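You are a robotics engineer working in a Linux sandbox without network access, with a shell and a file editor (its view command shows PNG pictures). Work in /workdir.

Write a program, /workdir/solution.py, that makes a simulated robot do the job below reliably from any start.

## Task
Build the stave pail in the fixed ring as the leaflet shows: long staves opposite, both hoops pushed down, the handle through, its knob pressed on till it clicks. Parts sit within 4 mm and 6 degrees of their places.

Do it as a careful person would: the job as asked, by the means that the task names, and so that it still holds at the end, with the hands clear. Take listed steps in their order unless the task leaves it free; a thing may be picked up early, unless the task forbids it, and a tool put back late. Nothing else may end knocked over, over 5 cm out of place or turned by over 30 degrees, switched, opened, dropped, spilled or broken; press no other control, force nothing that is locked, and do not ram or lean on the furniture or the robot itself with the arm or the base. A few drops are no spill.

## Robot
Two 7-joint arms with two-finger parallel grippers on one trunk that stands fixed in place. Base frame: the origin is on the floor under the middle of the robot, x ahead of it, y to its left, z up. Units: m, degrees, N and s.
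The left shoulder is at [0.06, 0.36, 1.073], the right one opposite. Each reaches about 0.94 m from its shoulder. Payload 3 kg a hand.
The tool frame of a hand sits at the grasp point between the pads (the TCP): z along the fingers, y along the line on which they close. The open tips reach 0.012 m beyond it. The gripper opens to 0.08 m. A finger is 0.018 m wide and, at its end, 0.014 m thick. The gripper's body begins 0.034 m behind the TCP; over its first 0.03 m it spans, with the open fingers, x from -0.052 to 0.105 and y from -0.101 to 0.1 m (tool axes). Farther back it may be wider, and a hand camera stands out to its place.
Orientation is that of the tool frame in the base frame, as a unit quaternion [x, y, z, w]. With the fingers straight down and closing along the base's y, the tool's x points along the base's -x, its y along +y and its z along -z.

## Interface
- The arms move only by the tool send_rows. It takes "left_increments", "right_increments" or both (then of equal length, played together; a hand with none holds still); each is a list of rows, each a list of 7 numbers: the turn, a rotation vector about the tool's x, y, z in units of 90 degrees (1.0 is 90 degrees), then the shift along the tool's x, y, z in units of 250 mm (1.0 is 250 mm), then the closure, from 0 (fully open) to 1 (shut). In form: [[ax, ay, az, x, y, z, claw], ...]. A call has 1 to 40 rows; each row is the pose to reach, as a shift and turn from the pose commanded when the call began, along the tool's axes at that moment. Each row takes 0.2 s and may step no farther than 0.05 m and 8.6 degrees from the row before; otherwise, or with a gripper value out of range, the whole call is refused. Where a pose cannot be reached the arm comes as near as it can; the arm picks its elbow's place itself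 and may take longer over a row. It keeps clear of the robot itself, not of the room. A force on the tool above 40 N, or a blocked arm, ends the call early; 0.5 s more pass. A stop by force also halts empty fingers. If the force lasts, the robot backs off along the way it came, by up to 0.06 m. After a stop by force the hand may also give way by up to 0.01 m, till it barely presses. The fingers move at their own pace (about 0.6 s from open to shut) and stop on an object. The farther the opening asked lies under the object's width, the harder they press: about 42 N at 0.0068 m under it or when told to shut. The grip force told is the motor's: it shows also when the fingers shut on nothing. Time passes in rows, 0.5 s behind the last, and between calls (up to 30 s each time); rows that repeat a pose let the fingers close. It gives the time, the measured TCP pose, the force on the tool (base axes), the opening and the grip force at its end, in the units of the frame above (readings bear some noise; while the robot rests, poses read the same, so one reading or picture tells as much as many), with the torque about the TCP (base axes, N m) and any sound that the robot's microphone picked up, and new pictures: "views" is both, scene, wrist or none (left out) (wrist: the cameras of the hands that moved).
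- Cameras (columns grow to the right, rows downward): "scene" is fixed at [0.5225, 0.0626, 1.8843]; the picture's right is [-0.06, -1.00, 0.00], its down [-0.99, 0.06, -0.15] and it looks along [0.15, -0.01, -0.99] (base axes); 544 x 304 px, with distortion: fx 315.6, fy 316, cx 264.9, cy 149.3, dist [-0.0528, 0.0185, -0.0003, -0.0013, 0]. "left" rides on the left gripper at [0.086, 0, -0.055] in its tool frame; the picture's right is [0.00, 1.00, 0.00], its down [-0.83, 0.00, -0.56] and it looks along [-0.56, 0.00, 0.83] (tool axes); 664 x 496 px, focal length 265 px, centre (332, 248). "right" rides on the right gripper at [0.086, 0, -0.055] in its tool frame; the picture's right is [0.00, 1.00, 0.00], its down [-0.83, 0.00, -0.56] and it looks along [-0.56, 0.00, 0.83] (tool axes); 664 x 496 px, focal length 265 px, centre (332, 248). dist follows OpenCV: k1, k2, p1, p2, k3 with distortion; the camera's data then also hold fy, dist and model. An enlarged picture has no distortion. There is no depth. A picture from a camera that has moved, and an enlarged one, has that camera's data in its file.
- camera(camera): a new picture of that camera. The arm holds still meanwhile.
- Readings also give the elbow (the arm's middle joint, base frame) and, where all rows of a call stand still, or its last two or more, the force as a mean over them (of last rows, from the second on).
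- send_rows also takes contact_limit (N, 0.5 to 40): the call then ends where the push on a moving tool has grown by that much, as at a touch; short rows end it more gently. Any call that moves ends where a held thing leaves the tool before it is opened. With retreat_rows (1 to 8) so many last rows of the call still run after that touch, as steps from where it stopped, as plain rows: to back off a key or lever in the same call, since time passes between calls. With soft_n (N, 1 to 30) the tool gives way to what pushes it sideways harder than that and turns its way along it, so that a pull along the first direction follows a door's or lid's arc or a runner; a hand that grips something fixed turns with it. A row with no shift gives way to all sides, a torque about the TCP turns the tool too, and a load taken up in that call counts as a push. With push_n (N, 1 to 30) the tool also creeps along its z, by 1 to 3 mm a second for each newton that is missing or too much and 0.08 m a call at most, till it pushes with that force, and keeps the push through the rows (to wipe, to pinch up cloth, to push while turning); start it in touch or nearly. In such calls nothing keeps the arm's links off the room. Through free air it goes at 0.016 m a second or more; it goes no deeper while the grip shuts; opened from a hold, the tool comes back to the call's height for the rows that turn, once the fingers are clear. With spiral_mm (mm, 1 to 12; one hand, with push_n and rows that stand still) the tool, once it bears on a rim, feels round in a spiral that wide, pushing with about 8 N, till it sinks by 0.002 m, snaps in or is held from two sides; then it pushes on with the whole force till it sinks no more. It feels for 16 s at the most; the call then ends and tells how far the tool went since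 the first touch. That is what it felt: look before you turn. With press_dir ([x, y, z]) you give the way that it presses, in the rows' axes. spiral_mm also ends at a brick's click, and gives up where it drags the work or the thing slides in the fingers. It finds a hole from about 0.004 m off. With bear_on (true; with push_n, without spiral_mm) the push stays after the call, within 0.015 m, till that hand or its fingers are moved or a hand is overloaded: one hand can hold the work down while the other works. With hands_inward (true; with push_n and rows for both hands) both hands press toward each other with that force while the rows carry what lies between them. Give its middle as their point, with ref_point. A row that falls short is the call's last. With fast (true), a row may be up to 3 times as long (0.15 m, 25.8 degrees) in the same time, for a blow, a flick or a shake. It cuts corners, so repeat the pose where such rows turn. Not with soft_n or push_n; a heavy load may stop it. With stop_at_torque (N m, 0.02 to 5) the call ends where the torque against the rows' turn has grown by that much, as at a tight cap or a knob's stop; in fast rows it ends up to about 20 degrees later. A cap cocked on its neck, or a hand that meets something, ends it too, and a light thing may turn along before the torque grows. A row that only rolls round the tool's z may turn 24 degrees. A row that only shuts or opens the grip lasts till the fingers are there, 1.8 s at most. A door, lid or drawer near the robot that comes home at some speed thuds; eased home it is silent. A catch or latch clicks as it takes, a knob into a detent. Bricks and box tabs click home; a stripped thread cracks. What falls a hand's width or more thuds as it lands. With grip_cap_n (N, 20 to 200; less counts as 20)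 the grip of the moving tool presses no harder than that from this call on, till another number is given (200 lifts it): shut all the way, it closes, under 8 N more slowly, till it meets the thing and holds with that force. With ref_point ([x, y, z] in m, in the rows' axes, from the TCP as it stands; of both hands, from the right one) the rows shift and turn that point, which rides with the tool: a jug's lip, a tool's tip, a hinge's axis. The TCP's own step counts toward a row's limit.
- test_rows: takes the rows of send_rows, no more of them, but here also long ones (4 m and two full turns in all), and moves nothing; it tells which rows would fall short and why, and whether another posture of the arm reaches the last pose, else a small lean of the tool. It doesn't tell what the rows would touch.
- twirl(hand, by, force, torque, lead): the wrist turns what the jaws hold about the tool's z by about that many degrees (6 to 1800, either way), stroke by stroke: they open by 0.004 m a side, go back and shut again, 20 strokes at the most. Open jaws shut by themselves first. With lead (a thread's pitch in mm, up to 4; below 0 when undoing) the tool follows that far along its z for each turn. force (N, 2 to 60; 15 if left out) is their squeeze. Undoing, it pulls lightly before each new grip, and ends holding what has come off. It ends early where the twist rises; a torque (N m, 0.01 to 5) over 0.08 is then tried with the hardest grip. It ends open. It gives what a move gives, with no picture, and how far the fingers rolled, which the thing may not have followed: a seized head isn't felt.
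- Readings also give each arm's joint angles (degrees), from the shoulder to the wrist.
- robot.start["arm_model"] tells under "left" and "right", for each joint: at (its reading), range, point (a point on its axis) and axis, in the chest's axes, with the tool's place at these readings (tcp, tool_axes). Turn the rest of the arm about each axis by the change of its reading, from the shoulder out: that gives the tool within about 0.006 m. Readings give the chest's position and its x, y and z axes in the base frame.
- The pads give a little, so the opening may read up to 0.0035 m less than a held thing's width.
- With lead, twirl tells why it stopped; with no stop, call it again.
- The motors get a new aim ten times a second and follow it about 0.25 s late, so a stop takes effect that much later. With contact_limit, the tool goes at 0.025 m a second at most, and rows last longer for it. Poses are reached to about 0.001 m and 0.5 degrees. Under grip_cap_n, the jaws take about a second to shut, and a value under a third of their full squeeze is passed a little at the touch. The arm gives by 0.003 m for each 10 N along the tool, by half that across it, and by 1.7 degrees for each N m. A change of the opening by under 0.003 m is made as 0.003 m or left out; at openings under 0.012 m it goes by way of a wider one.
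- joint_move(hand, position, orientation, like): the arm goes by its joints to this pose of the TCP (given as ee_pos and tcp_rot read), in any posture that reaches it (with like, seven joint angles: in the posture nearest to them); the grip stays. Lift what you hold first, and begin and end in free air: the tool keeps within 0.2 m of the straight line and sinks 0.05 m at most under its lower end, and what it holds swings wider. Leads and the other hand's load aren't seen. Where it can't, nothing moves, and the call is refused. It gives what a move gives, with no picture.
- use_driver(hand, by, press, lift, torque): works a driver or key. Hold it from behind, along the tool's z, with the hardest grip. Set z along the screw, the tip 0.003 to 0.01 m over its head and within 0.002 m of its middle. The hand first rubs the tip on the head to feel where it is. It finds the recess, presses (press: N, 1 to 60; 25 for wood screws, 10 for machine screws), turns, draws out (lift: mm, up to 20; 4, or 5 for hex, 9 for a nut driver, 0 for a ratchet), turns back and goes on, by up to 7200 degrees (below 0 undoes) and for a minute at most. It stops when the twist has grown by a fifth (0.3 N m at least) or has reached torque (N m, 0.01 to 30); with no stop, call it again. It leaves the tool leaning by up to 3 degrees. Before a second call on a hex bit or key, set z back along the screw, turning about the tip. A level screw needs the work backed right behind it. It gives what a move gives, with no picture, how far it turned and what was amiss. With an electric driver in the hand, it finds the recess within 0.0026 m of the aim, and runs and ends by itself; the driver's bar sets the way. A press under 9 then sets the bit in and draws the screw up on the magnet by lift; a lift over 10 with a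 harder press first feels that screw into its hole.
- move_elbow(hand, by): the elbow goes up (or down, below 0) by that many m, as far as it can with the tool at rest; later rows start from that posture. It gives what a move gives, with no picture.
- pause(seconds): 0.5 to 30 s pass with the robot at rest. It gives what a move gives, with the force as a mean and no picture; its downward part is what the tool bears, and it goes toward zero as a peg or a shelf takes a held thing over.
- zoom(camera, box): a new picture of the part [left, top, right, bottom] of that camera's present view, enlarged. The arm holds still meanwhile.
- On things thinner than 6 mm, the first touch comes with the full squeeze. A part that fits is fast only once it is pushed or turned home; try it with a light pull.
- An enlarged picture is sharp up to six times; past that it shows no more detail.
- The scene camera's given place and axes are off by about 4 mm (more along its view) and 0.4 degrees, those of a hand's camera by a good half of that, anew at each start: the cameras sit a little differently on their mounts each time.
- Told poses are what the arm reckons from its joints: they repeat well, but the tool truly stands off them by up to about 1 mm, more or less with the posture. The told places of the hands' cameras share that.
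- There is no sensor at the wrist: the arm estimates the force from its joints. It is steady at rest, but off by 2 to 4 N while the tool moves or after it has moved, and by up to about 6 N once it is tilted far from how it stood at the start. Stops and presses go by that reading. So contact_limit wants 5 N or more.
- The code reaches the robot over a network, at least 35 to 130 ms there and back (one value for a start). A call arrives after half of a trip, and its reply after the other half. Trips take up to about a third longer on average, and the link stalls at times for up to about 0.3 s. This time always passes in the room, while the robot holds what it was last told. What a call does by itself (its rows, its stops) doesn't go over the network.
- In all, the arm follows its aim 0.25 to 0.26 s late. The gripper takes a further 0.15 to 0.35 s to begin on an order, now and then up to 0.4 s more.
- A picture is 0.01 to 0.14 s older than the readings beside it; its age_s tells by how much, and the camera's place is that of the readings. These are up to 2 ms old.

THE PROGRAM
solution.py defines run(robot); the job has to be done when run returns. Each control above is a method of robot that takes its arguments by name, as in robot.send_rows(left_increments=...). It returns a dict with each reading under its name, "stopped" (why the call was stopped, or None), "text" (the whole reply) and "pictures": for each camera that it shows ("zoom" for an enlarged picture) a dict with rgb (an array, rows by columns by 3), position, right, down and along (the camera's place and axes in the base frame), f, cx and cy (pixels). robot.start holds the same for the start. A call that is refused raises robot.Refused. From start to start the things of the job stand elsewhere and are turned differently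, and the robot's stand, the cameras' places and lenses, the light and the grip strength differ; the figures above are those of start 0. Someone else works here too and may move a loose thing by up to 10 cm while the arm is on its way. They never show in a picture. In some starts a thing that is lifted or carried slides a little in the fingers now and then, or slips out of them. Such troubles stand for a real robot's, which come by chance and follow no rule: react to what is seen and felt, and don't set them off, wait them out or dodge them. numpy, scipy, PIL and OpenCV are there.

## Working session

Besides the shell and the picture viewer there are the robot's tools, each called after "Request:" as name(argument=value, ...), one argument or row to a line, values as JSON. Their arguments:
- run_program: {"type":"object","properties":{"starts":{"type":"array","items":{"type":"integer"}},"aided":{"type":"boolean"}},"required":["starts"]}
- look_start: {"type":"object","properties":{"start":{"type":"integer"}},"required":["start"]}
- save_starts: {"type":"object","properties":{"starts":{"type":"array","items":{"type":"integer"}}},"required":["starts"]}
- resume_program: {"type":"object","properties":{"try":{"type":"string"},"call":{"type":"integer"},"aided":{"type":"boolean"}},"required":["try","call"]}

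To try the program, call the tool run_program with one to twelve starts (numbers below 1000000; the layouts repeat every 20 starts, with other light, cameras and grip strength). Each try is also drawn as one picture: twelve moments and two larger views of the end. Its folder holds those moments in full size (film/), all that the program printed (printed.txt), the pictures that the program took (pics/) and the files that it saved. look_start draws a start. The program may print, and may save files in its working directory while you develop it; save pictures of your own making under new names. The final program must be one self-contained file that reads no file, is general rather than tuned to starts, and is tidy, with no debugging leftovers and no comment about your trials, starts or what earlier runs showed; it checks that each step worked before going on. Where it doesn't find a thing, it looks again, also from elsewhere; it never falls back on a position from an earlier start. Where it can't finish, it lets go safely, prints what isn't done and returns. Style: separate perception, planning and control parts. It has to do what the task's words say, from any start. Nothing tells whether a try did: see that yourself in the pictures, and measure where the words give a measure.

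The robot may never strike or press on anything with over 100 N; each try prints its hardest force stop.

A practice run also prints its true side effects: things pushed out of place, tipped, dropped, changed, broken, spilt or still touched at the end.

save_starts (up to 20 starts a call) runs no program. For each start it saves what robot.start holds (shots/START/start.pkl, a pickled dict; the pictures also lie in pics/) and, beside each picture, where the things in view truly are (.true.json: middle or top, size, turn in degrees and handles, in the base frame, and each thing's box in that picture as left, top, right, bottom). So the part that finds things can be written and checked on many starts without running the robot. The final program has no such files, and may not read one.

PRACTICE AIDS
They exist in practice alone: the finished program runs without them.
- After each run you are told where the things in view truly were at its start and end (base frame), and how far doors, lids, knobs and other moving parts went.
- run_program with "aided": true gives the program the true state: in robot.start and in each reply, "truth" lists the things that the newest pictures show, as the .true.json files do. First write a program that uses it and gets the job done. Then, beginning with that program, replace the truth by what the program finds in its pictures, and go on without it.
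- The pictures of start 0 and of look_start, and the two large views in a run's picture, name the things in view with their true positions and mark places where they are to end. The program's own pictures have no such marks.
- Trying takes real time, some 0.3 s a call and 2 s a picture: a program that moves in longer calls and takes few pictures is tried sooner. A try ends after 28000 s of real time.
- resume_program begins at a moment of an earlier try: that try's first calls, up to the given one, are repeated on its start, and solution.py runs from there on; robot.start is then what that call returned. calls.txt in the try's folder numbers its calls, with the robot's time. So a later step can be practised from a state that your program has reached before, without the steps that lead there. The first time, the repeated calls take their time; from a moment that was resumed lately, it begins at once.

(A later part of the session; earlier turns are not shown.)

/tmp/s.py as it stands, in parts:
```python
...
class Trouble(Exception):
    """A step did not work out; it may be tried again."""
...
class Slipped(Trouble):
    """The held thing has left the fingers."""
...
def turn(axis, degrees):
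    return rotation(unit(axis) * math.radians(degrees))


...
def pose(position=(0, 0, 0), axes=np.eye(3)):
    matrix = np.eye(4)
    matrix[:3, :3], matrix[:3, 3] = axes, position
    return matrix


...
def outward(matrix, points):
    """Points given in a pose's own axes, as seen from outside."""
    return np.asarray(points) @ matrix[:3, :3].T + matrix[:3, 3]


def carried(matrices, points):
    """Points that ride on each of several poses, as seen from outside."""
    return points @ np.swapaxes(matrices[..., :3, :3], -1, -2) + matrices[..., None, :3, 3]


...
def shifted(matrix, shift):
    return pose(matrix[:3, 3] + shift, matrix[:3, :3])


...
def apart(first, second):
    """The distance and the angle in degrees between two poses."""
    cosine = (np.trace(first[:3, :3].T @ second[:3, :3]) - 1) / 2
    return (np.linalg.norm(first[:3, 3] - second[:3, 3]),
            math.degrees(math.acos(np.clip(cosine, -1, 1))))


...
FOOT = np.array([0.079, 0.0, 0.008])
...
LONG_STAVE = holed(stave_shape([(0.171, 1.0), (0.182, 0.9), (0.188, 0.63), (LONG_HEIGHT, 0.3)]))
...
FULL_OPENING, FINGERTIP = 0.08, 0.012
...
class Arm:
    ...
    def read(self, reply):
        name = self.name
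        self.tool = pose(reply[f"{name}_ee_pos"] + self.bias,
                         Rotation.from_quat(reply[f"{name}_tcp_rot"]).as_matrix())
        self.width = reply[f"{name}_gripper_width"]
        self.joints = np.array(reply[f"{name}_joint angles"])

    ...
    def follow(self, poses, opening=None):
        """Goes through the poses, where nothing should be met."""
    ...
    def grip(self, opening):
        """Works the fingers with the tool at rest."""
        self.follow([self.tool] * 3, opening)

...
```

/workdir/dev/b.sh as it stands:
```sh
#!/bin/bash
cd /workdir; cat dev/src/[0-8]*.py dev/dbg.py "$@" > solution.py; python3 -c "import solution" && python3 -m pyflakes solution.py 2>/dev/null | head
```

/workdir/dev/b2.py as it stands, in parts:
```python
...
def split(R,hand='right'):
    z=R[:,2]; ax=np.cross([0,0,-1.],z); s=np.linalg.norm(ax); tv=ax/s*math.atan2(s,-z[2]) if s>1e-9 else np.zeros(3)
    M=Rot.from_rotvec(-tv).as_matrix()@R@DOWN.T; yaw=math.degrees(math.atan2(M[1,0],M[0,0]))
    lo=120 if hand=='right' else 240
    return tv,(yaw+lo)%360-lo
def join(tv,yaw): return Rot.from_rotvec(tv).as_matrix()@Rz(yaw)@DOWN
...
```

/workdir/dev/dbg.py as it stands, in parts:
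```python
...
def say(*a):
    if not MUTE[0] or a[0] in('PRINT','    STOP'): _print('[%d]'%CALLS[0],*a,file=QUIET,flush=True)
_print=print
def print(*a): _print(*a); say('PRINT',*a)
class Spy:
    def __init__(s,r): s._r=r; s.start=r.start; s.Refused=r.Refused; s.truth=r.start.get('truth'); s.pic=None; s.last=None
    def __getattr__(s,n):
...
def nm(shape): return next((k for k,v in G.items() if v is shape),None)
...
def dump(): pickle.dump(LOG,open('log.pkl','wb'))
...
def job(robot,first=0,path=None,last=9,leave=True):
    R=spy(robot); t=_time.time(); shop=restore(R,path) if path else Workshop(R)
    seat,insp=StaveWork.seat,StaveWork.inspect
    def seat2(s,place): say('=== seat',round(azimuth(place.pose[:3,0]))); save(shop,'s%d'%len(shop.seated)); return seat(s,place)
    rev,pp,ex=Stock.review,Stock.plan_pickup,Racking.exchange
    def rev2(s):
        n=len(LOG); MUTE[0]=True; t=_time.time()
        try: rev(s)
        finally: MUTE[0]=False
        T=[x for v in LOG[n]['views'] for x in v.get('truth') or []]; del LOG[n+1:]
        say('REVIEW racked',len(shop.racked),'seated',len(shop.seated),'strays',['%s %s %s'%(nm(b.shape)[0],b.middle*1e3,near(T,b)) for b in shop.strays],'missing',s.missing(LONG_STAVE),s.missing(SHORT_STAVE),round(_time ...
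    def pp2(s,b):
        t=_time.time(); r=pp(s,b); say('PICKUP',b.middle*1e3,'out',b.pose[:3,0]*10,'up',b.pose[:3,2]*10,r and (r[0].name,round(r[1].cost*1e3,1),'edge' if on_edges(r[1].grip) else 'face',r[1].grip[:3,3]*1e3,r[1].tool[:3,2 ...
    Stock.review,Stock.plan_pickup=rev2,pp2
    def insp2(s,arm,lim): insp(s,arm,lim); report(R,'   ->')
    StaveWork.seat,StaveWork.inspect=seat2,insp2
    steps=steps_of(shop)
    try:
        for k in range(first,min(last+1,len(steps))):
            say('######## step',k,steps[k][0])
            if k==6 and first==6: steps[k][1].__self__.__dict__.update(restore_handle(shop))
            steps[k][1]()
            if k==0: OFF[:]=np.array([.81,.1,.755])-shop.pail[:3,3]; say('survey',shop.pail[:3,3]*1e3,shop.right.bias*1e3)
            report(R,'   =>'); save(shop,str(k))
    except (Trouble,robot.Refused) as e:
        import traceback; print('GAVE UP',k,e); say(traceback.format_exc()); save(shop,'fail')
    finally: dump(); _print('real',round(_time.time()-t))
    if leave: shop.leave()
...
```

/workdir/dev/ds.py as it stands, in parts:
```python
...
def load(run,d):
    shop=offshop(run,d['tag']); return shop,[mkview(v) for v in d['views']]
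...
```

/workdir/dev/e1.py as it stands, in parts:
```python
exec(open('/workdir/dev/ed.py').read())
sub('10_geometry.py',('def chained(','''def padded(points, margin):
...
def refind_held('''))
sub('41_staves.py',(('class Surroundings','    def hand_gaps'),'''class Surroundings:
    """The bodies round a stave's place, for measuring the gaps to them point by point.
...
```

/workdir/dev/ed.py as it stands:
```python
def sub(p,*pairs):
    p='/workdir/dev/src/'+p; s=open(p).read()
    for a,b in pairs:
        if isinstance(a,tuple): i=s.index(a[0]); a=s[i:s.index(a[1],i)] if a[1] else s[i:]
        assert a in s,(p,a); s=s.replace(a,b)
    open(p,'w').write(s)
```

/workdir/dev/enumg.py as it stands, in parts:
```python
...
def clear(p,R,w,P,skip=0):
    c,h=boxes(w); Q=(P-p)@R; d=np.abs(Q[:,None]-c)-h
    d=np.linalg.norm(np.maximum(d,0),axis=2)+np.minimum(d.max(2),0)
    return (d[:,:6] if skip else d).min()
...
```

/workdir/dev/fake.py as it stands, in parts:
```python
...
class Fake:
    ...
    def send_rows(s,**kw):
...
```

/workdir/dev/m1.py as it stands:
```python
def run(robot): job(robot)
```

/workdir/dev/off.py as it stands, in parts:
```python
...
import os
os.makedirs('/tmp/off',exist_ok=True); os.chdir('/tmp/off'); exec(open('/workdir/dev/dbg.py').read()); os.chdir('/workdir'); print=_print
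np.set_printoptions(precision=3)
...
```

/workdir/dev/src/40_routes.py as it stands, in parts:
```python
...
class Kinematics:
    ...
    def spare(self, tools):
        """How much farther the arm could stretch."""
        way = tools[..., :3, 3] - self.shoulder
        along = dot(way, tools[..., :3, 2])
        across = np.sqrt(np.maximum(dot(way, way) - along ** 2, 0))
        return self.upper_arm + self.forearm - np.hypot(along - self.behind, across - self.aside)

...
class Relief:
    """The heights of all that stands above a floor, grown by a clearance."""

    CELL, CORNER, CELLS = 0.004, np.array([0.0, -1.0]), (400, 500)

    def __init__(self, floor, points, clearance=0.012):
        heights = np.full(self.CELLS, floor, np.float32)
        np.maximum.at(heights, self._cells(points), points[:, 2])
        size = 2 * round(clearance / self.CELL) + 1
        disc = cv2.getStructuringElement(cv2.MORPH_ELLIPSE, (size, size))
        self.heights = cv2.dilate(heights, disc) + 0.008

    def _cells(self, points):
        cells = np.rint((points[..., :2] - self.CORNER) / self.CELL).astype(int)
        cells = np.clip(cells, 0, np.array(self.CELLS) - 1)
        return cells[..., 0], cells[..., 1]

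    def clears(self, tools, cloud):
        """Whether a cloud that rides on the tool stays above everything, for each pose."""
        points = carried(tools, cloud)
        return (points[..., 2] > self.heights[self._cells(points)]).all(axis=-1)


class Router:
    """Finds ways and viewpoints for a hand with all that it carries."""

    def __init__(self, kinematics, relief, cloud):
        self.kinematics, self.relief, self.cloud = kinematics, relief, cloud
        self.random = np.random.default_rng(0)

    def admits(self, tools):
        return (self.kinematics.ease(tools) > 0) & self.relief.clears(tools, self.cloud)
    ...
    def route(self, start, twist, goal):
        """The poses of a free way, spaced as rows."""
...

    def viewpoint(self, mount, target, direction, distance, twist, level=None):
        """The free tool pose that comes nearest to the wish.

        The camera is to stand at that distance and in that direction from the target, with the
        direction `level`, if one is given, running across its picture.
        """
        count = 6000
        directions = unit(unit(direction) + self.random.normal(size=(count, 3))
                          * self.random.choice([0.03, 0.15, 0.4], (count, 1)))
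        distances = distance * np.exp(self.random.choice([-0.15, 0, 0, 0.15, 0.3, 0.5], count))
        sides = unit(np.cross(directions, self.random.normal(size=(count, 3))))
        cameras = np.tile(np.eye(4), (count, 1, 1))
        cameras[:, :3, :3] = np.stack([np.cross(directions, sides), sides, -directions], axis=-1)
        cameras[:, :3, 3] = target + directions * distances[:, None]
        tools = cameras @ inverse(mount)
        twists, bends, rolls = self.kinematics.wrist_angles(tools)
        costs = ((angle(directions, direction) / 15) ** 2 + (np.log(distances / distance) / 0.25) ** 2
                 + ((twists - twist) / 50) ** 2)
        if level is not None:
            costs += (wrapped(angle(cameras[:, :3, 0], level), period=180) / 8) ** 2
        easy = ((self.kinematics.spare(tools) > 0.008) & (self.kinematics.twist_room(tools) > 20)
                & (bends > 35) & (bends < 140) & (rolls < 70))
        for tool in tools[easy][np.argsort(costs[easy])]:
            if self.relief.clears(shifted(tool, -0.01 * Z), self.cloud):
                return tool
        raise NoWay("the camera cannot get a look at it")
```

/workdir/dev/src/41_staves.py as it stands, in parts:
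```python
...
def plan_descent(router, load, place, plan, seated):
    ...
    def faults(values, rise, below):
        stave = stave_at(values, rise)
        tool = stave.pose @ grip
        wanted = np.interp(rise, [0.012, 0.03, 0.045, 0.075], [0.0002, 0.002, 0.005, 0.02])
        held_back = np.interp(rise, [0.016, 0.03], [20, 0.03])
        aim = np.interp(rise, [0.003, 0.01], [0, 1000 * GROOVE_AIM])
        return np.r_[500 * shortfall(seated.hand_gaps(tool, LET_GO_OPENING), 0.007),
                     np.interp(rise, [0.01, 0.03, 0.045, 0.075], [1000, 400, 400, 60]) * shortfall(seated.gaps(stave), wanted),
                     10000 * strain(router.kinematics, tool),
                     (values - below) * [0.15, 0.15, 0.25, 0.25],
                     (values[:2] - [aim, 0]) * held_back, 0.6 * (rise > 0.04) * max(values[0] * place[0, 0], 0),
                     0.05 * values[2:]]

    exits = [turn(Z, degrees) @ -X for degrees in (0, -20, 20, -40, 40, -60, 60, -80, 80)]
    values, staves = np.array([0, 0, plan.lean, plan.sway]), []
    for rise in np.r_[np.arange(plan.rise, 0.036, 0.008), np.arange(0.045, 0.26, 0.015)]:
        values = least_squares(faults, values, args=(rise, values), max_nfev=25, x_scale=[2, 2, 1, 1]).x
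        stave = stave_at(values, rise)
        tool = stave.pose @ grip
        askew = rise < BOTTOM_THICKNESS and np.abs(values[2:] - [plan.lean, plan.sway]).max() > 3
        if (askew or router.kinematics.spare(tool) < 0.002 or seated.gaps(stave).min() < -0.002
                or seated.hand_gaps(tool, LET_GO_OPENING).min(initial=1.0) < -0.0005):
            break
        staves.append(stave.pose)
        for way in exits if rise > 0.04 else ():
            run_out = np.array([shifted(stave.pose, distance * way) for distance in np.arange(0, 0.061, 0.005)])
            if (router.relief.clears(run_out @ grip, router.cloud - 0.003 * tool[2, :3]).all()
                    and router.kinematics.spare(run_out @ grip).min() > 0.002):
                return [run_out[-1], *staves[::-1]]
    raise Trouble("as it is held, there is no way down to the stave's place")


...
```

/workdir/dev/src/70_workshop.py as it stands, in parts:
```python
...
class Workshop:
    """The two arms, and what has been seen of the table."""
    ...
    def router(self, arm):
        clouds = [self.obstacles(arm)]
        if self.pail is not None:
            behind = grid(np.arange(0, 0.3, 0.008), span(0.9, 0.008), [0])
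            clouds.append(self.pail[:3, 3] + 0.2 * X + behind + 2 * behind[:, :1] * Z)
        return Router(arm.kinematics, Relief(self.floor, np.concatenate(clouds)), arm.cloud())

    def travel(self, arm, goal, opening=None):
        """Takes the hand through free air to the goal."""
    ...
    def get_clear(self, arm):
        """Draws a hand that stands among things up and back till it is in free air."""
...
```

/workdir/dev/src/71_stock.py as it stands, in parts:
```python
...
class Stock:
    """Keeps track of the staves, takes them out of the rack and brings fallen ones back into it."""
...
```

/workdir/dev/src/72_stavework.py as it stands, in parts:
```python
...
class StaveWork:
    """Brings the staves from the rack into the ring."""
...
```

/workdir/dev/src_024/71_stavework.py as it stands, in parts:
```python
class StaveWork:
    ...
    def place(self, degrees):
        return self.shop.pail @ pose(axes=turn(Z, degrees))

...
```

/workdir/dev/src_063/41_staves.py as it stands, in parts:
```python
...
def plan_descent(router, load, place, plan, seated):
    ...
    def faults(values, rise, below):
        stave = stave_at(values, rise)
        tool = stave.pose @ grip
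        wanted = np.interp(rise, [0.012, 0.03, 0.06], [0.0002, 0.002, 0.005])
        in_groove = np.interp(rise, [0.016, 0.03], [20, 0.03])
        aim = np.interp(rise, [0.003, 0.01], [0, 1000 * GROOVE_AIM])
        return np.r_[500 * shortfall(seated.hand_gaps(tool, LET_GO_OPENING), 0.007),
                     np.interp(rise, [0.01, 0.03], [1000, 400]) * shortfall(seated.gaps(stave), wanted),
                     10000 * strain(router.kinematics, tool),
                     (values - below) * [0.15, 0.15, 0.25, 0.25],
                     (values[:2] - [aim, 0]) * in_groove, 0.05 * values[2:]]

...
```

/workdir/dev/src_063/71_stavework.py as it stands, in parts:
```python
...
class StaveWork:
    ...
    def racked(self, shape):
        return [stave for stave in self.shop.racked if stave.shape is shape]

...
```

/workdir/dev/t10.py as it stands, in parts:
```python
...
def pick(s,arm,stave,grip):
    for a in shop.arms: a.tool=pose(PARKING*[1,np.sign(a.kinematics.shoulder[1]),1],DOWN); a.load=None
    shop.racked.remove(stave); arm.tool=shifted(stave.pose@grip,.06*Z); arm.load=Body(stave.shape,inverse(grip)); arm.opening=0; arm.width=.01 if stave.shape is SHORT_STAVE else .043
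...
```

```bash
cd /workdir; cat > /tmp/e.py <<'E'
exec(open('/workdir/dev/ed.py').read())
sub('41_staves.py',
(("        for way in exits if","    raise Trouble(\"as it is held, there is no way down"),"""        shift = router.way_into_the_open(tool) if rise > 0.04 else None
        if shift is not None:
            return [shifted(stave.pose, shift), *staves[::-1]]
"""),
("""    exits = [turn(Z, degrees) @ -X for degrees in (0, -20, 20, -40, 40, -60, 60, -80, 80)]
""",""),
("(values[:2] - [aim, 0]) * held_back, 0.6 * (rise > 0.04) * max(values[0] * place[0, 0], 0),\n                     0.05","(values[:2] - [aim, 0]) * held_back, 0.05"),
("wanted = np.interp(rise, [0.012, 0.03, 0.045, 0.075], [0.0002, 0.002, 0.005, 0.02])","wanted = np.interp(rise, [0.012, 0.03, 0.06], [0.0002, 0.002, 0.007])"),
("np.interp(rise, [0.01, 0.03, 0.045, 0.075], [1000, 400, 400, 60])","np.interp(rise, [0.01, 0.03], [1000, 400])"),
)
sub('40_routes.py',
(('    """The heights of all that','    def _cells'),'''    """The heights of all that stands above a floor."""

    CELL, CORNER, CELLS = 0.004, np.array([0.0, -1.0]), (400, 500)

    def __init__(self, floor, points):
        self.heights, self._grown = np.full(self.CELLS, floor, np.float32), {}
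        np.maximum.at(self.heights, self._cells(points), points[:, 2])

'''),
(('    def clears','class Router'),'''    def clears(self, tools, cloud, clearance=0.012):
        """Whether a cloud that rides on the tool stays above everything, and so far beside it, for each pose."""
        if clearance not in self._grown:
            size = 2 * round(clearance / self.CELL) + 1
            disc = cv2.getStructuringElement(cv2.MORPH_ELLIPSE, (size, size))
            self._grown[clearance] = cv2.dilate(self.heights, disc) + 0.008
        points = carried(tools, cloud)
        return (points[..., 2] > self._grown[clearance][self._cells(points)]).all(axis=-1)


'''),
("    def viewpoint(",'''    def way_into_the_open(self, tool):
        """The shortest level shift, not away from the robot, that takes the hand out from among things; or None."""
        shifts = []
        for degrees in range(100, 261, 10):
            run = np.arange(0, 0.14, 0.005)[:, None] * (turn(Z, degrees) @ X)
            tools = np.array([shifted(tool, shift - 0.003 * Z) for shift in run])
            passable = self.relief.clears(tools, self.cloud, 0.004) & (self.kinematics.spare(tools) > 0.002)
            shifts += list(run[np.logical_and.accumulate(passable) & self.relief.clears(tools, self.cloud, 0.024)])
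        return min(shifts, key=np.linalg.norm, default=None)

    def viewpoint('''))
E
python3 /tmp/e.py; python3 dev/t10.py 2>&1 | head -14
```

```text
    7 top [0, 0, 1, 0, 43] ease 2.5 90 l up 0 22 846,-97,68 811,-13,70 797,65,71 799,130,67 809,180,60 max 72 | 0/-0(1,0,43)
    7 top [0, 0, 1, 0, 43] ease 2.3 -90 r up 0 20 846,-263,68 833,-215,69 837,-149,71 845,-67,68 809,21,60 max 71 | 0/-0(1,-0,43)
    8 top [-1, 2, -27, 27, 71] ease 1.7 -54 l up 0 20 643,-97,68 671,-47,73 712,11,78 768,59,84 859,81,90 max 90 | -1/2(13,7,65) -1/2(11,7,35)
    11 top [-2, -1, -7, 24, 115] ease 1.9 -18 l up 0 24 643,-180,68 666,-73,86 712,17,103 774,66,115 870,112,135 max 135 | -2/-1(18,1,110) -1/-1(14,2,80) -1/-1(10,3,51)
    10 top [1, -2, 31, 73, 101] ease 2.1 18 l up 0 26 710,-97,68 735,82,99 754,252,134 817,228,130 871,205,120 max 134 | 1/-2(20,-1,98) 1/-2(15,1,68) 1/-1(9,1,39)
    3 top [0, 0, 0, 0, 58] ease 1.7 -179 r up 0 6 643,-263,68 642,-230,68 642,-197,68 642,-164,68 642,-97,68 max 68 | 
    7 top [2, -3, 45, 29, 50] ease 2.1 54 l up 0 20 643,-97,68 681,17,69 732,165,71 792,244,72 858,217,75 max 75 | 2/-3(13,-4,51)
    9 top [0, 1, 6, -25, 72] ease 2.5 -126 r up 0 10 710,-180,68 715,-129,73 721,-79,78 727,-29,82 738,44,90 max 90 | 0/1(1,-5,72) 0/1(1,-3,42)
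    11 top [0, -1, 19, 9, 103] ease 1.4 126 r up 0 44 710,-263,68 736,-154,89 734,-10,118 715,106,123 741,176,120 max 124 | -0/-1(-0,5,102) 0/-1(1,5,72) 0/-1(1,3,42)
    8 top [1, 2, 4, -26, 57] ease 1.2 -162 r up 0 8 778,-97,68 766,-68,70 741,-10,74 716,48,78 720,98,75 max 78 | 1/2(0,-6,57) 0/2(-0,-2,32)
    8 top [4, 0, 32, -8, 57] ease 1.8 162 r up 0 12 778,-180,68 757,-115,70 726,-17,72 701,75,74 706,142,75 max 75 | 4/0(13,-0,57) 4/0(6,-0,32)
41.02733278274536
```

```bash
cd /workdir; cat > dev/lint.py <<'E'
import ast,glob,builtins,re,sys,symtable
src=''.join(open(f).read() for f in sorted(glob.glob('/workdir/dev/src/[0-8]*.py'))); tree=ast.parse(src)
top=symtable.symtable(src,'s','exec'); G={s.get_name() for s in top.get_symbols() if s.is_assigned() or s.is_imported() or s.is_namespace()}
def walk(t):
    for s in t.get_symbols():
        if s.is_global() and s.is_referenced() and s.get_name() not in G and not hasattr(builtins,s.get_name()): print('undefined',s.get_name(),'in',t.get_name())
        if t.get_type()==symtable.SymbolTableType.FUNCTION and s.is_local() and not s.is_referenced() and not s.get_name().startswith(('_','.')) and s.get_name()!='self':
            def used(c): return any(x.get_name()==s.get_name() and x.is_free() for x in c.get_symbols()) or any(used(d) for d in c.get_children())
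            if not any(used(c) for c in t.get_children()): print('unused local',s.get_name(),'in',t.get_name())
    for c in t.get_children(): walk(c)
walk(top)
names=set(G)|{n.name for n in ast.walk(tree) if isinstance(n,ast.FunctionDef)}
for n in sorted(names):
    if len(re.findall(r'\b'+n+r'\b',src))<2 and not n.startswith('__'): print('unused',n)
for k,l in enumerate(src.split('\n')):
    if len(l)>120: print('long',len(l),l[:60].strip())
E
python3 dev/lint.py; dev/b.sh dev/m1.py
```

```text
unused local vector in line
unused local step in chained
unused local left_out in all_but
unused local profile in revolved
unused local sides in lathed
unused local profile in annulus
unused local image in sampled
unused local smooth in __init__
unused local others in align
unused local change in lambda
unused local body in support
unused local others in support
unused local slack in best_fit
unused local pivot in best_fit
unused local correction in pairs_at
unused local frame_now in pairs_at
unused local height in find_rack
unused local shifts in paleness
unused local top in paleness
unused local all_but_the_tops in peaks
unused local shape in refind_racked
unused local change in lambda
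unused local heights in on_its_side
unused local shift in pairs_at
unused local table_tint in stray_candidates
unused local known in stray_candidates
unused local fixtures in find_stray
unused local tool in way_into_the_open
unused local top in centre_of_tops
unused local centre in hoop_goals
unused local heights in hoop_goals
unused local yaw in hoop_goals
unused local origin in rolled_goals
unused local run_up in rolled_goals
unused local level in rolled_goals
unused local roll in rolled_goals
unused local cloud in all_grips
unused local slot in way_down
unused local kinematics in good_grips
unused local way in get_clear
unused local out in legs
unused local shape in foremost
unused local shape in free_slots
unused local staves in free_slots
unused local obstacles in clear_groove
unused local obstacles in prop
unused local seated in straighten
unused local others in sight
unused local starts in press
long 121 for shape, places in ((LON
long 121 arm.follow(chained(arm.tool, [pressed, dragged],
```

Request:
run_program(
  starts=[68],
  aided=true,
)

```text
start 68: the program ran to its end; ended at 1318 s after 889 calls; force stops 0; side effects: none; picture: runs/064_start68/film.png
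truly, at the start (base frame, m): long stave middle [0.854, -0.263, 0.843], turned -180.0 degrees; short stave middle [0.785, -0.18, 0.81], turned -180.0 degrees; short stave middle [0.785, -0.097, 0.81], turned -180.0 degrees; short stave middle [0.717, -0.263, 0.81], turned -180.0 degrees; short stave middle [0.717, -0.18, 0.81], turned -180.0 degrees; long stave middle [0.854, -0.097, 0.843], turned -180.0 degrees; short stave middle [0.717, -0.097, 0.81], turned -180.0 degrees; short stave middle [0.649, -0.263, 0.81], turned -180.0 degrees; short stave middle [0.649, -0.18, 0.81], turned -180.0 degrees; short stave middle [0.649, -0.097, 0.81], turned -180.0 degrees; broad hoop middle [0.889, 0.381, 0.749], turned -88.0 degrees; narrow hoop middle [0.671, 0.354, 0.746], turned -94.0 degrees; pail handle middle [0.644, 0.134, 0.758], turned 0.0 degrees; handle knob middle [0.659, -0.018, 0.75], turned 5.0 degrees; pail bottom middle [0.81, 0.1, 0.761], turned -90.0 degrees
truly, at the end (base frame, m): long stave middle [0.81, 0.028, 0.85], turned -90.0 degrees; short stave middle [0.74, 0.123, 0.817], turned 162.0 degrees; short stave middle [0.74, 0.076, 0.817], turned -161.0 degrees; short stave middle [0.768, 0.16, 0.817], turned 126.0 degrees; short stave middle [0.767, 0.04, 0.817], turned -126.0 degrees; long stave middle [0.811, 0.172, 0.85], turned 89.0 degrees; short stave middle [0.88, 0.122, 0.817], turned 17.0 degrees; short stave middle [0.853, 0.159, 0.817], turned 53.0 degrees; short stave middle [0.879, 0.077, 0.817], turned -18.0 degrees; short stave middle [0.853, 0.04, 0.817], turned -54.0 degrees; broad hoop middle [0.81, 0.1, 0.792], turned -108.0 degrees; narrow hoop middle [0.81, 0.1, 0.853], turned 6.0 degrees; pail handle middle [0.81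, 0.103, 0.919], turned 0.0 degrees; handle knob middle [0.81, 0.015, 0.919], turned 0.0 degrees
The stave stands 7 mm high; trying again
real 1230
```

```bash
cd /workdir; uptime; sed -n 1,45p runs/064_start68/dbg.txt | cut -c1-170; grep -h real runs/061*/printed.txt | tr '\n' ' '
```

```text
 22:33:29 up 10:04,  0 users,  load average: 0.01, 0.07, 0.17
[0] ######## step 0 finding the parts
[9] footprints RING_DISC [(808, 102, 775), (770, 106, 835), (726, -87, 865)]
[9] footprints RACK [(748, -173, 760)]
[91] footprints RACK [(748, -179, 755)]
[91] rack [ 748. -180.  756.] 716,-180:0.80 649,-263:0.78 716,-263:0.77 649,-180:0.82 716,-98:0.81 648,-97:0.81 784,-180:0.66 784,-97:0.66 854,-263:0.71 854,-97:0.68
[91] survey [810.3 100.1 755.5] [1.3 1.  1.1]
[91]    => 
[91] STATE 0
[91] ######## step 1 standing the staves in the ring
[91] === seat 90
[91] STATE s0
[101] racked lean -0.5 sway -0.1 foot [ 0.3 -0.7 -0.1] sup 0.86 vs truth [ 0.1  0.1 -0.4] tilt 0/0.5
[107] held LON shift [-0.7  0.8 -0.1] turn [ 0.   0.1 -0.4] sup 0.87 vs truth [ 0.7 -0.1 -0.5] tilt 0/0.2
[109] held LON shift [-0.1  0.1 -0.3] turn [ 0.   0.1 -0.1] sup 0.87 vs truth [ 0.7  0.5 -0.6] tilt 0/0.2
[140]    -> l91 r71 z0 t0
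[140] === seat -90
[140] STATE s1
[150] racked lean -0.4 sway -0.0 foot [-0.6 -0.3  0.1] sup 0.81 vs truth [ 1.   0.1 -0.1] tilt 0/0.4
[158] held LON shift [-1.3  0.8  0.4] turn [-0.1 -0.   0.8] sup 0.81 vs truth [-0.2  0.6 -0.3] tilt 0/0.4
[160] held LON shift [-0.3  0.4  0.8] turn [0.4 0.1 0.1] sup 0.84 vs truth [ 0.2  1.2 -0.4] tilt 0/0.2
[191]    -> l-90 r72 z0 t0 | l91 r72 z0 t0
[191] === seat -54
[191] STATE s2
[200] racked lean 0.0 sway 0.1 foot [-0.4 -0.4  0. ] sup 0.88 vs truth [-0.6  0.2  0.6] tilt 0/0.1
[208] held SHO shift [-0.7 -0.1  0.6] turn [ 0.1 -0.2  0.9] sup 0.91 vs truth [-0.  -0.  -0.6] tilt 9/9.0
[210] held SHO shift [ 0.1 -0.1 -0. ] turn [-0.2 -0.  -0.5] sup 0.92 vs truth [ 0.3  0.4 -0.3] tilt 6/5.7
[214]     STOP stopped in row 12 (left hand): the force on the tool changed by as muc [1.7, -0.2, 1.9] [0.1, -0.4, 1.3]
[214] PRINT The stave stands 7 mm high; trying again
[216] held SHO shift [1.4 0.5 3.9] turn [ 0.3 -1.2  1.1] sup 0.88 vs truth [ 0.5 -1.1 -4.4] tilt 8/7.8
[229]    -> l-92 r72 z0 t0 | l91 r72 z0 t0 | s-55 r72 z0 t0
[229] === seat -18
[229] STATE s3
[235] racked lean 0.1 sway 0.0 foot [-0.5 -0.6 -0.1] sup 0.86 vs truth [-0.4  0.2  0.5] tilt 0/0.1
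[244] held SHO shift [-0.3 -0.4  0.1] turn [ 0.1 -0.1 -0.8] sup 0.85 vs truth [-0.4 -0.2 -0.6] tilt 11/10.7
[246] held SHO shift [-0.3 -0.6  0.2] turn [ 0.  -0.1  0. ] sup 0.88 vs truth [-0.   0.3  0. ] tilt 11/10.5
[258]    -> l-92 r72 z0 t0 | l91 r72 z0 t0 | s-18 r72 z0 t0 | s-55 r74 z0 t0
[258] === seat 18
[258] STATE s4
[264] racked lean 0.1 sway 0.0 foot [-0.1 -0.2  0.1] sup 0.87 vs truth [-1.  -0.5  0.7] tilt 0/0.1
[273] held SHO shift [0.2 1.  0. ] turn [-0.  -0.2  0.7] sup 0.86 vs truth [0.1 0.3 0.6] tilt 12/12.2
[275] held SHO shift [-0.3  0.2  0.1] turn [-0.1 -0.  -0.2] sup 0.89 vs truth [0.1 0.2 0.2] tilt 12/11.6
[287] seated -90 lean 0.5 sway -0.5 foot [-0.5 -2.3 -1.1] sup 0.80 vs truth [ 0.4 -0.2 -1. ] tilt 0/0.7
[287]    -> l-92 r72 z0 t0 | l91 r71 z0 t0 | s18 r73 z0 t0 | s-19 r74 z0 t0 | s-55 r74 z0 t0
[287] === seat 54
[287] STATE s5
real 1777 real 2076 real 989 real 1849 real 1844 real 1846 real 290 real 1629 real 252 real 1909 
```

```bash
cd /workdir; sed -i '/^        if t.get_type()==symtable/,+2d' dev/lint.py; cat > dev/m4.py <<'E'
def release(shop,arm,route,k):
    part=(route+[route[-1]]*4)[:k+4]
    while apart(arm.tool,part[-1])[1]>150 or len(part)>40: arm.follow(part[:3]); part=part[3:]; k-=3
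    rows=arm.rows(part); op=arm.width+.008
    for r in rows[max(k-1,0):]: r[6]=1-op/FULL_OPENING
    say('DROP',nm(arm.load.shape),'foot',outward(part[min(k+1,len(part)-1)]@arm.load.pose,FOOT)*1e3-[0,0,748])
    arm.read(shop.robot.send_rows(**{arm.name+'_increments':rows})); arm.load=None; arm.opening=op; arm.grip(op); raise Slipped('dropped')
def inject(robot,p_long=.4,p_short=.25,most=3,lift=.3):
    rng=np.random.default_rng(int(robot.start['pictures']['left']['rgb'].sum())%99991); travel,pick=Workshop.travel,Stock.pick; todo=[]; count=[0]
    def pick2(s,arm,stave,grip):
        pick(s,arm,stave,grip)
        if count[0]<most and rng.random()<(p_long if stave.shape is LONG_STAVE else p_short):
            count[0]+=1
            if rng.random()<lift:
                s.shop.racked.append(stave); release(s.shop,arm,[arm.tool],0)
            todo.append(arm)
    def travel2(shop,arm,goal,opening=None):
        if arm in todo:
            todo.clear(); shop.get_clear(arm); route=shop.router(arm).route(arm.tool,arm.twist,goal); release(shop,arm,route,rng.integers(0,len(route)))
        travel(shop,arm,goal,opening)
    Stock.pick,Workshop.travel=pick2,travel2
def run(robot): inject(robot); StaveWork.MISHAPS=7; job(robot,last=1)
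E
python3 - <<'E'
s=open('/workdir/dev/dbg.py').read()
s=s.replace("def print(*a): _print(*a); say('PRINT',*a)","def print(*a):\n    say('PRINT',*a)\n    if str(a[0]).startswith('GAVE'): _print(*a)")
s=s.replace("dump(); _print('real',round(_time.time()-t))","dump()")
open('/workdir/dev/dbg.py','w').write(s)
E
cat > dev/ev.sh <<'E'
#!/bin/bash
for d in /workdir/runs/$1*; do echo "== $(basename $d)"; grep -E "DROP|REVIEW|PICKUP|PRINT|Error|heard" $d/dbg.txt | grep -v "mm high" | sed -e 's/Standing the staves: //; s/; looking them over//; s/PRINT //; s/  */ /g; s/vs truth/~/g' | grep -v -E "dropped|A stave has fallen" | cut -c1-${2:-190}; done
E
chmod +x dev/ev.sh; dev/b.sh dev/m4.py
```

```text
(no output)
```

Request:
run_program(
  starts=[69,70,71,72],
  aided=true,
)

```text
start 69: the program ran to its end; ended at 1835 s after 1086 calls; force stops 0; side effects: none; picture: runs/065_start69/film.png
truly, at the start (base frame, m): long stave middle [0.854, -0.263, 0.843], turned -180.0 degrees; short stave middle [0.785, -0.18, 0.81], turned -180.0 degrees; short stave middle [0.785, -0.097, 0.81], turned -180.0 degrees; short stave middle [0.717, -0.263, 0.81], turned -180.0 degrees; short stave middle [0.717, -0.18, 0.81], turned -180.0 degrees; long stave middle [0.854, -0.097, 0.843], turned -180.0 degrees; short stave middle [0.717, -0.097, 0.81], turned -180.0 degrees; short stave middle [0.649, -0.263, 0.81], turned -180.0 degrees; short stave middle [0.649, -0.18, 0.81], turned -180.0 degrees; short stave middle [0.649, -0.097, 0.81], turned -180.0 degrees; broad hoop middle [0.918, 0.333, 0.749], turned -102.0 degrees; narrow hoop middle [0.693, 0.497, 0.746], turned -110.0 degrees; pail handle middle [0.644, 0.134, 0.758], turned 0.0 degrees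; handle knob middle [0.63, -0.021, 0.75], turned 0.0 degrees; pail bottom middle [0.81, 0.1, 0.761], turned -90.0 degrees
truly, at the end (base frame, m): long stave middle [0.909, -0.014, 0.767], turned -59.0 degrees; short stave middle [0.785, -0.18, 0.81], turned -180.0 degrees; short stave middle [0.785, -0.097, 0.81], turned -180.0 degrees; short stave middle [0.717, -0.263, 0.81], turned -180.0 degrees; short stave middle [0.717, -0.18, 0.81], turned -180.0 degrees; long stave middle [0.863, -0.099, 0.843], turned 180.0 degrees; short stave middle [0.879, 0.123, 0.817], turned 19.0 degrees; short stave middle [0.649, -0.263, 0.81], turned -180.0 degrees; short stave middle [0.648, -0.097, 0.81], turned -179.0 degrees; short stave middle [0.826, -0.03, 0.761], turned 177.0 degrees; broad hoop middle [0.918, 0.333, 0.749], turned -102.0 degrees; narrow hoop middle [0.693, 0.497, 0.746], turned -110.0 degrees; pail handle middle [0.644, 0.134, 0.758], turned 0.0 degrees; handle knob middle [0.63, -0.021, 0.75], turned 0.0 degrees
GAVE UP 1 a stave no longer stands as it stood

start 70: the program ran to its end; ended at 3500 s after 2016 calls; force stops 0; side effects: pail stave2 is still touched; picture: runs/065_start70/film.png
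truly, at the start (base frame, m): long stave middle [0.854, -0.263, 0.843], turned -180.0 degrees; short stave middle [0.785, -0.18, 0.81], turned -180.0 degrees; short stave middle [0.785, -0.097, 0.81], turned -180.0 degrees; short stave middle [0.717, -0.263, 0.81], turned -180.0 degrees; short stave middle [0.717, -0.18, 0.81], turned -180.0 degrees; long stave middle [0.854, -0.097, 0.843], turned -180.0 degrees; short stave middle [0.717, -0.097, 0.81], turned -180.0 degrees; short stave middle [0.649, -0.263, 0.81], turned -180.0 degrees; short stave middle [0.649, -0.18, 0.81], turned -180.0 degrees; short stave middle [0.649, -0.097, 0.81], turned -180.0 degrees; broad hoop middle [0.883, 0.32, 0.749], turned -90.0 degrees; narrow hoop middle [0.686, 0.448, 0.746], turned -84.0 degrees; pail handle middle [0.644, 0.134, 0.758], turned 0.0 degrees; handle knob middle [0.641, -0.015, 0.75], turned -2.0 degrees; pail bottom middle [0.81, 0.1, 0.761], turned -90.0 degrees
truly, at the end (base frame, m): long stave middle [0.856, -0.097, 0.843], turned -176.0 degrees; short stave middle [0.766, 0.04, 0.817], turned -126.0 degrees; short stave middle [0.766, 0.162, 0.958], turned 125.0 degrees; short stave middle [0.881, 0.122, 0.817], turned 17.0 degrees; short stave middle [0.847, 0.164, 0.817], turned 60.0 degrees; long stave middle [0.961, -0.095, 0.746], turned 106.0 degrees; short stave middle [0.806, 0.115, 0.774], turned 0.0 degrees; short stave middle [0.853, 0.04, 0.817], turned -53.0 degrees; short stave middle [0.01, -0.201, 0.053], turned 177.0 degrees; short stave middle [0.88, 0.077, 0.817], turned -18.0 degrees; broad hoop middle [0.883, 0.32, 0.749], turned -90.0 degrees; narrow hoop middle [0.686, 0.448, 0.746], turned -84.0 degrees; pail handle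 middle [0.644, 0.134, 0.758], turned 0.0 degrees; handle knob middle [0.641, -0.015, 0.75], turned -2.0 degrees; pail bottom middle [0.809, 0.099, 0.761], turned -90.0 degrees; leaflet middle [1.134, 0.111, 0.873], turned -79.0 degrees
GAVE UP 1 there is no free way for the hand

start 71: the program ran to its end; ended at 3794 s after 2204 calls; force stops 1, the hardest at 40 N; side effects: none; picture: runs/065_start71/film.png
truly, at the start (base frame, m): long stave middle [0.854, -0.263, 0.843], turned -180.0 degrees; short stave middle [0.785, -0.18, 0.81], turned -180.0 degrees; short stave middle [0.785, -0.097, 0.81], turned -180.0 degrees; short stave middle [0.717, -0.263, 0.81], turned -180.0 degrees; short stave middle [0.717, -0.18, 0.81], turned -180.0 degrees; long stave middle [0.854, -0.097, 0.843], turned -180.0 degrees; short stave middle [0.717, -0.097, 0.81], turned -180.0 degrees; short stave middle [0.649, -0.263, 0.81], turned -180.0 degrees; short stave middle [0.649, -0.18, 0.81], turned -180.0 degrees; short stave middle [0.649, -0.097, 0.81], turned -180.0 degrees; broad hoop middle [0.875, 0.31, 0.749], turned -92.0 degrees; narrow hoop middle [0.686, 0.383, 0.746], turned -88.0 degrees; pail handle middle [0.644, 0.134, 0.758], turned 0.0 degrees; handle knob middle [0.726, -0.018, 0.75], turned 6.0 degrees; pail bottom middle [0.81, 0.1, 0.761], turned -90.0 degrees
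truly, at the end (base frame, m): long stave middle [0.821, -0.216, 0.766], turned 7.0 degrees; short stave middle [0.741, 0.123, 0.817], turned 162.0 degrees; short stave middle [0.767, 0.16, 0.817], turned 126.0 degrees; short stave middle [0.741, 0.077, 0.817], turned -162.0 degrees; short stave middle [0.768, 0.04, 0.817], turned -125.0 degrees; long stave middle [0.917, 0.015, 0.747], turned -149.0 degrees; short stave middle [0.852, 0.16, 0.817], turned 54.0 degrees; short stave middle [0.88, 0.123, 0.817], turned 18.0 degrees; short stave middle [0.88, 0.078, 0.817], turned -19.0 degrees; short stave middle [0.853, 0.041, 0.817], turned -54.0 degrees; broad hoop middle [0.875, 0.31, 0.749], turned -92.0 degrees; narrow hoop middle [0.686, 0.383, 0.746], turned -88.0 degrees; pail handle middle [0.644, 0.134, 0.758], turned 0.0 degrees; handle knob middle [0.726, -0.018, 0.75], turned 6.0 degrees
GAVE UP 1 a stave is lost or lies where no hand can take it

start 72: the program ran to its end; ended at 904 s after 507 calls; force stops 0; side effects: none; picture: runs/065_start72/film.png
truly, at the start (base frame, m): long stave middle [0.854, -0.263, 0.843], turned -180.0 degrees; short stave middle [0.785, -0.18, 0.81], turned -180.0 degrees; short stave middle [0.785, -0.097, 0.81], turned -180.0 degrees; short stave middle [0.717, -0.263, 0.81], turned -180.0 degrees; short stave middle [0.717, -0.18, 0.81], turned -180.0 degrees; long stave middle [0.854, -0.097, 0.843], turned -180.0 degrees; short stave middle [0.717, -0.097, 0.81], turned -180.0 degrees; short stave middle [0.649, -0.263, 0.81], turned -180.0 degrees; short stave middle [0.649, -0.18, 0.81], turned -180.0 degrees; short stave middle [0.649, -0.097, 0.81], turned -180.0 degrees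; broad hoop middle [0.895, 0.377, 0.749], turned -80.0 degrees; narrow hoop middle [0.683, 0.435, 0.746], turned -88.0 degrees; pail handle middle [0.644, 0.134, 0.758], turned 0.0 degrees; handle knob middle [0.636, 0.015, 0.75], turned 14.0 degrees; pail bottom middle [0.81, 0.1, 0.761], turned -90.0 degrees
truly, at the end (base frame, m): long stave middle [0.854, -0.263, 0.843], turned -180.0 degrees; short stave middle [0.785, -0.18, 0.81], turned -180.0 degrees; short stave middle [0.785, -0.097, 0.81], turned -180.0 degrees; short stave middle [0.717, -0.263, 0.81], turned -180.0 degrees; short stave middle [0.717, -0.18, 0.81], turned -180.0 degrees; long stave middle [0.949, -0.069, 0.766], turned -2.0 degrees; short stave middle [0.717, -0.097, 0.81], turned -180.0 degrees; short stave middle [0.649, -0.263, 0.81], turned -180.0 degrees; short stave middle [0.649, -0.18, 0.81], turned -180.0 degrees; short stave middle [0.649, -0.097, 0.81], turned -180.0 degrees; broad hoop middle [0.895, 0.377, 0.749], turned -80.0 degrees; narrow hoop middle [0.683, 0.435, 0.746], turned -88.0 degrees; pail handle middle [0.644, 0.134, 0.758], turned 0.0 degrees; handle knob middle [0.636, 0.015, 0.75], turned 14.0 degrees
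GAVE UP 1 no hand gets a stave to its place
```

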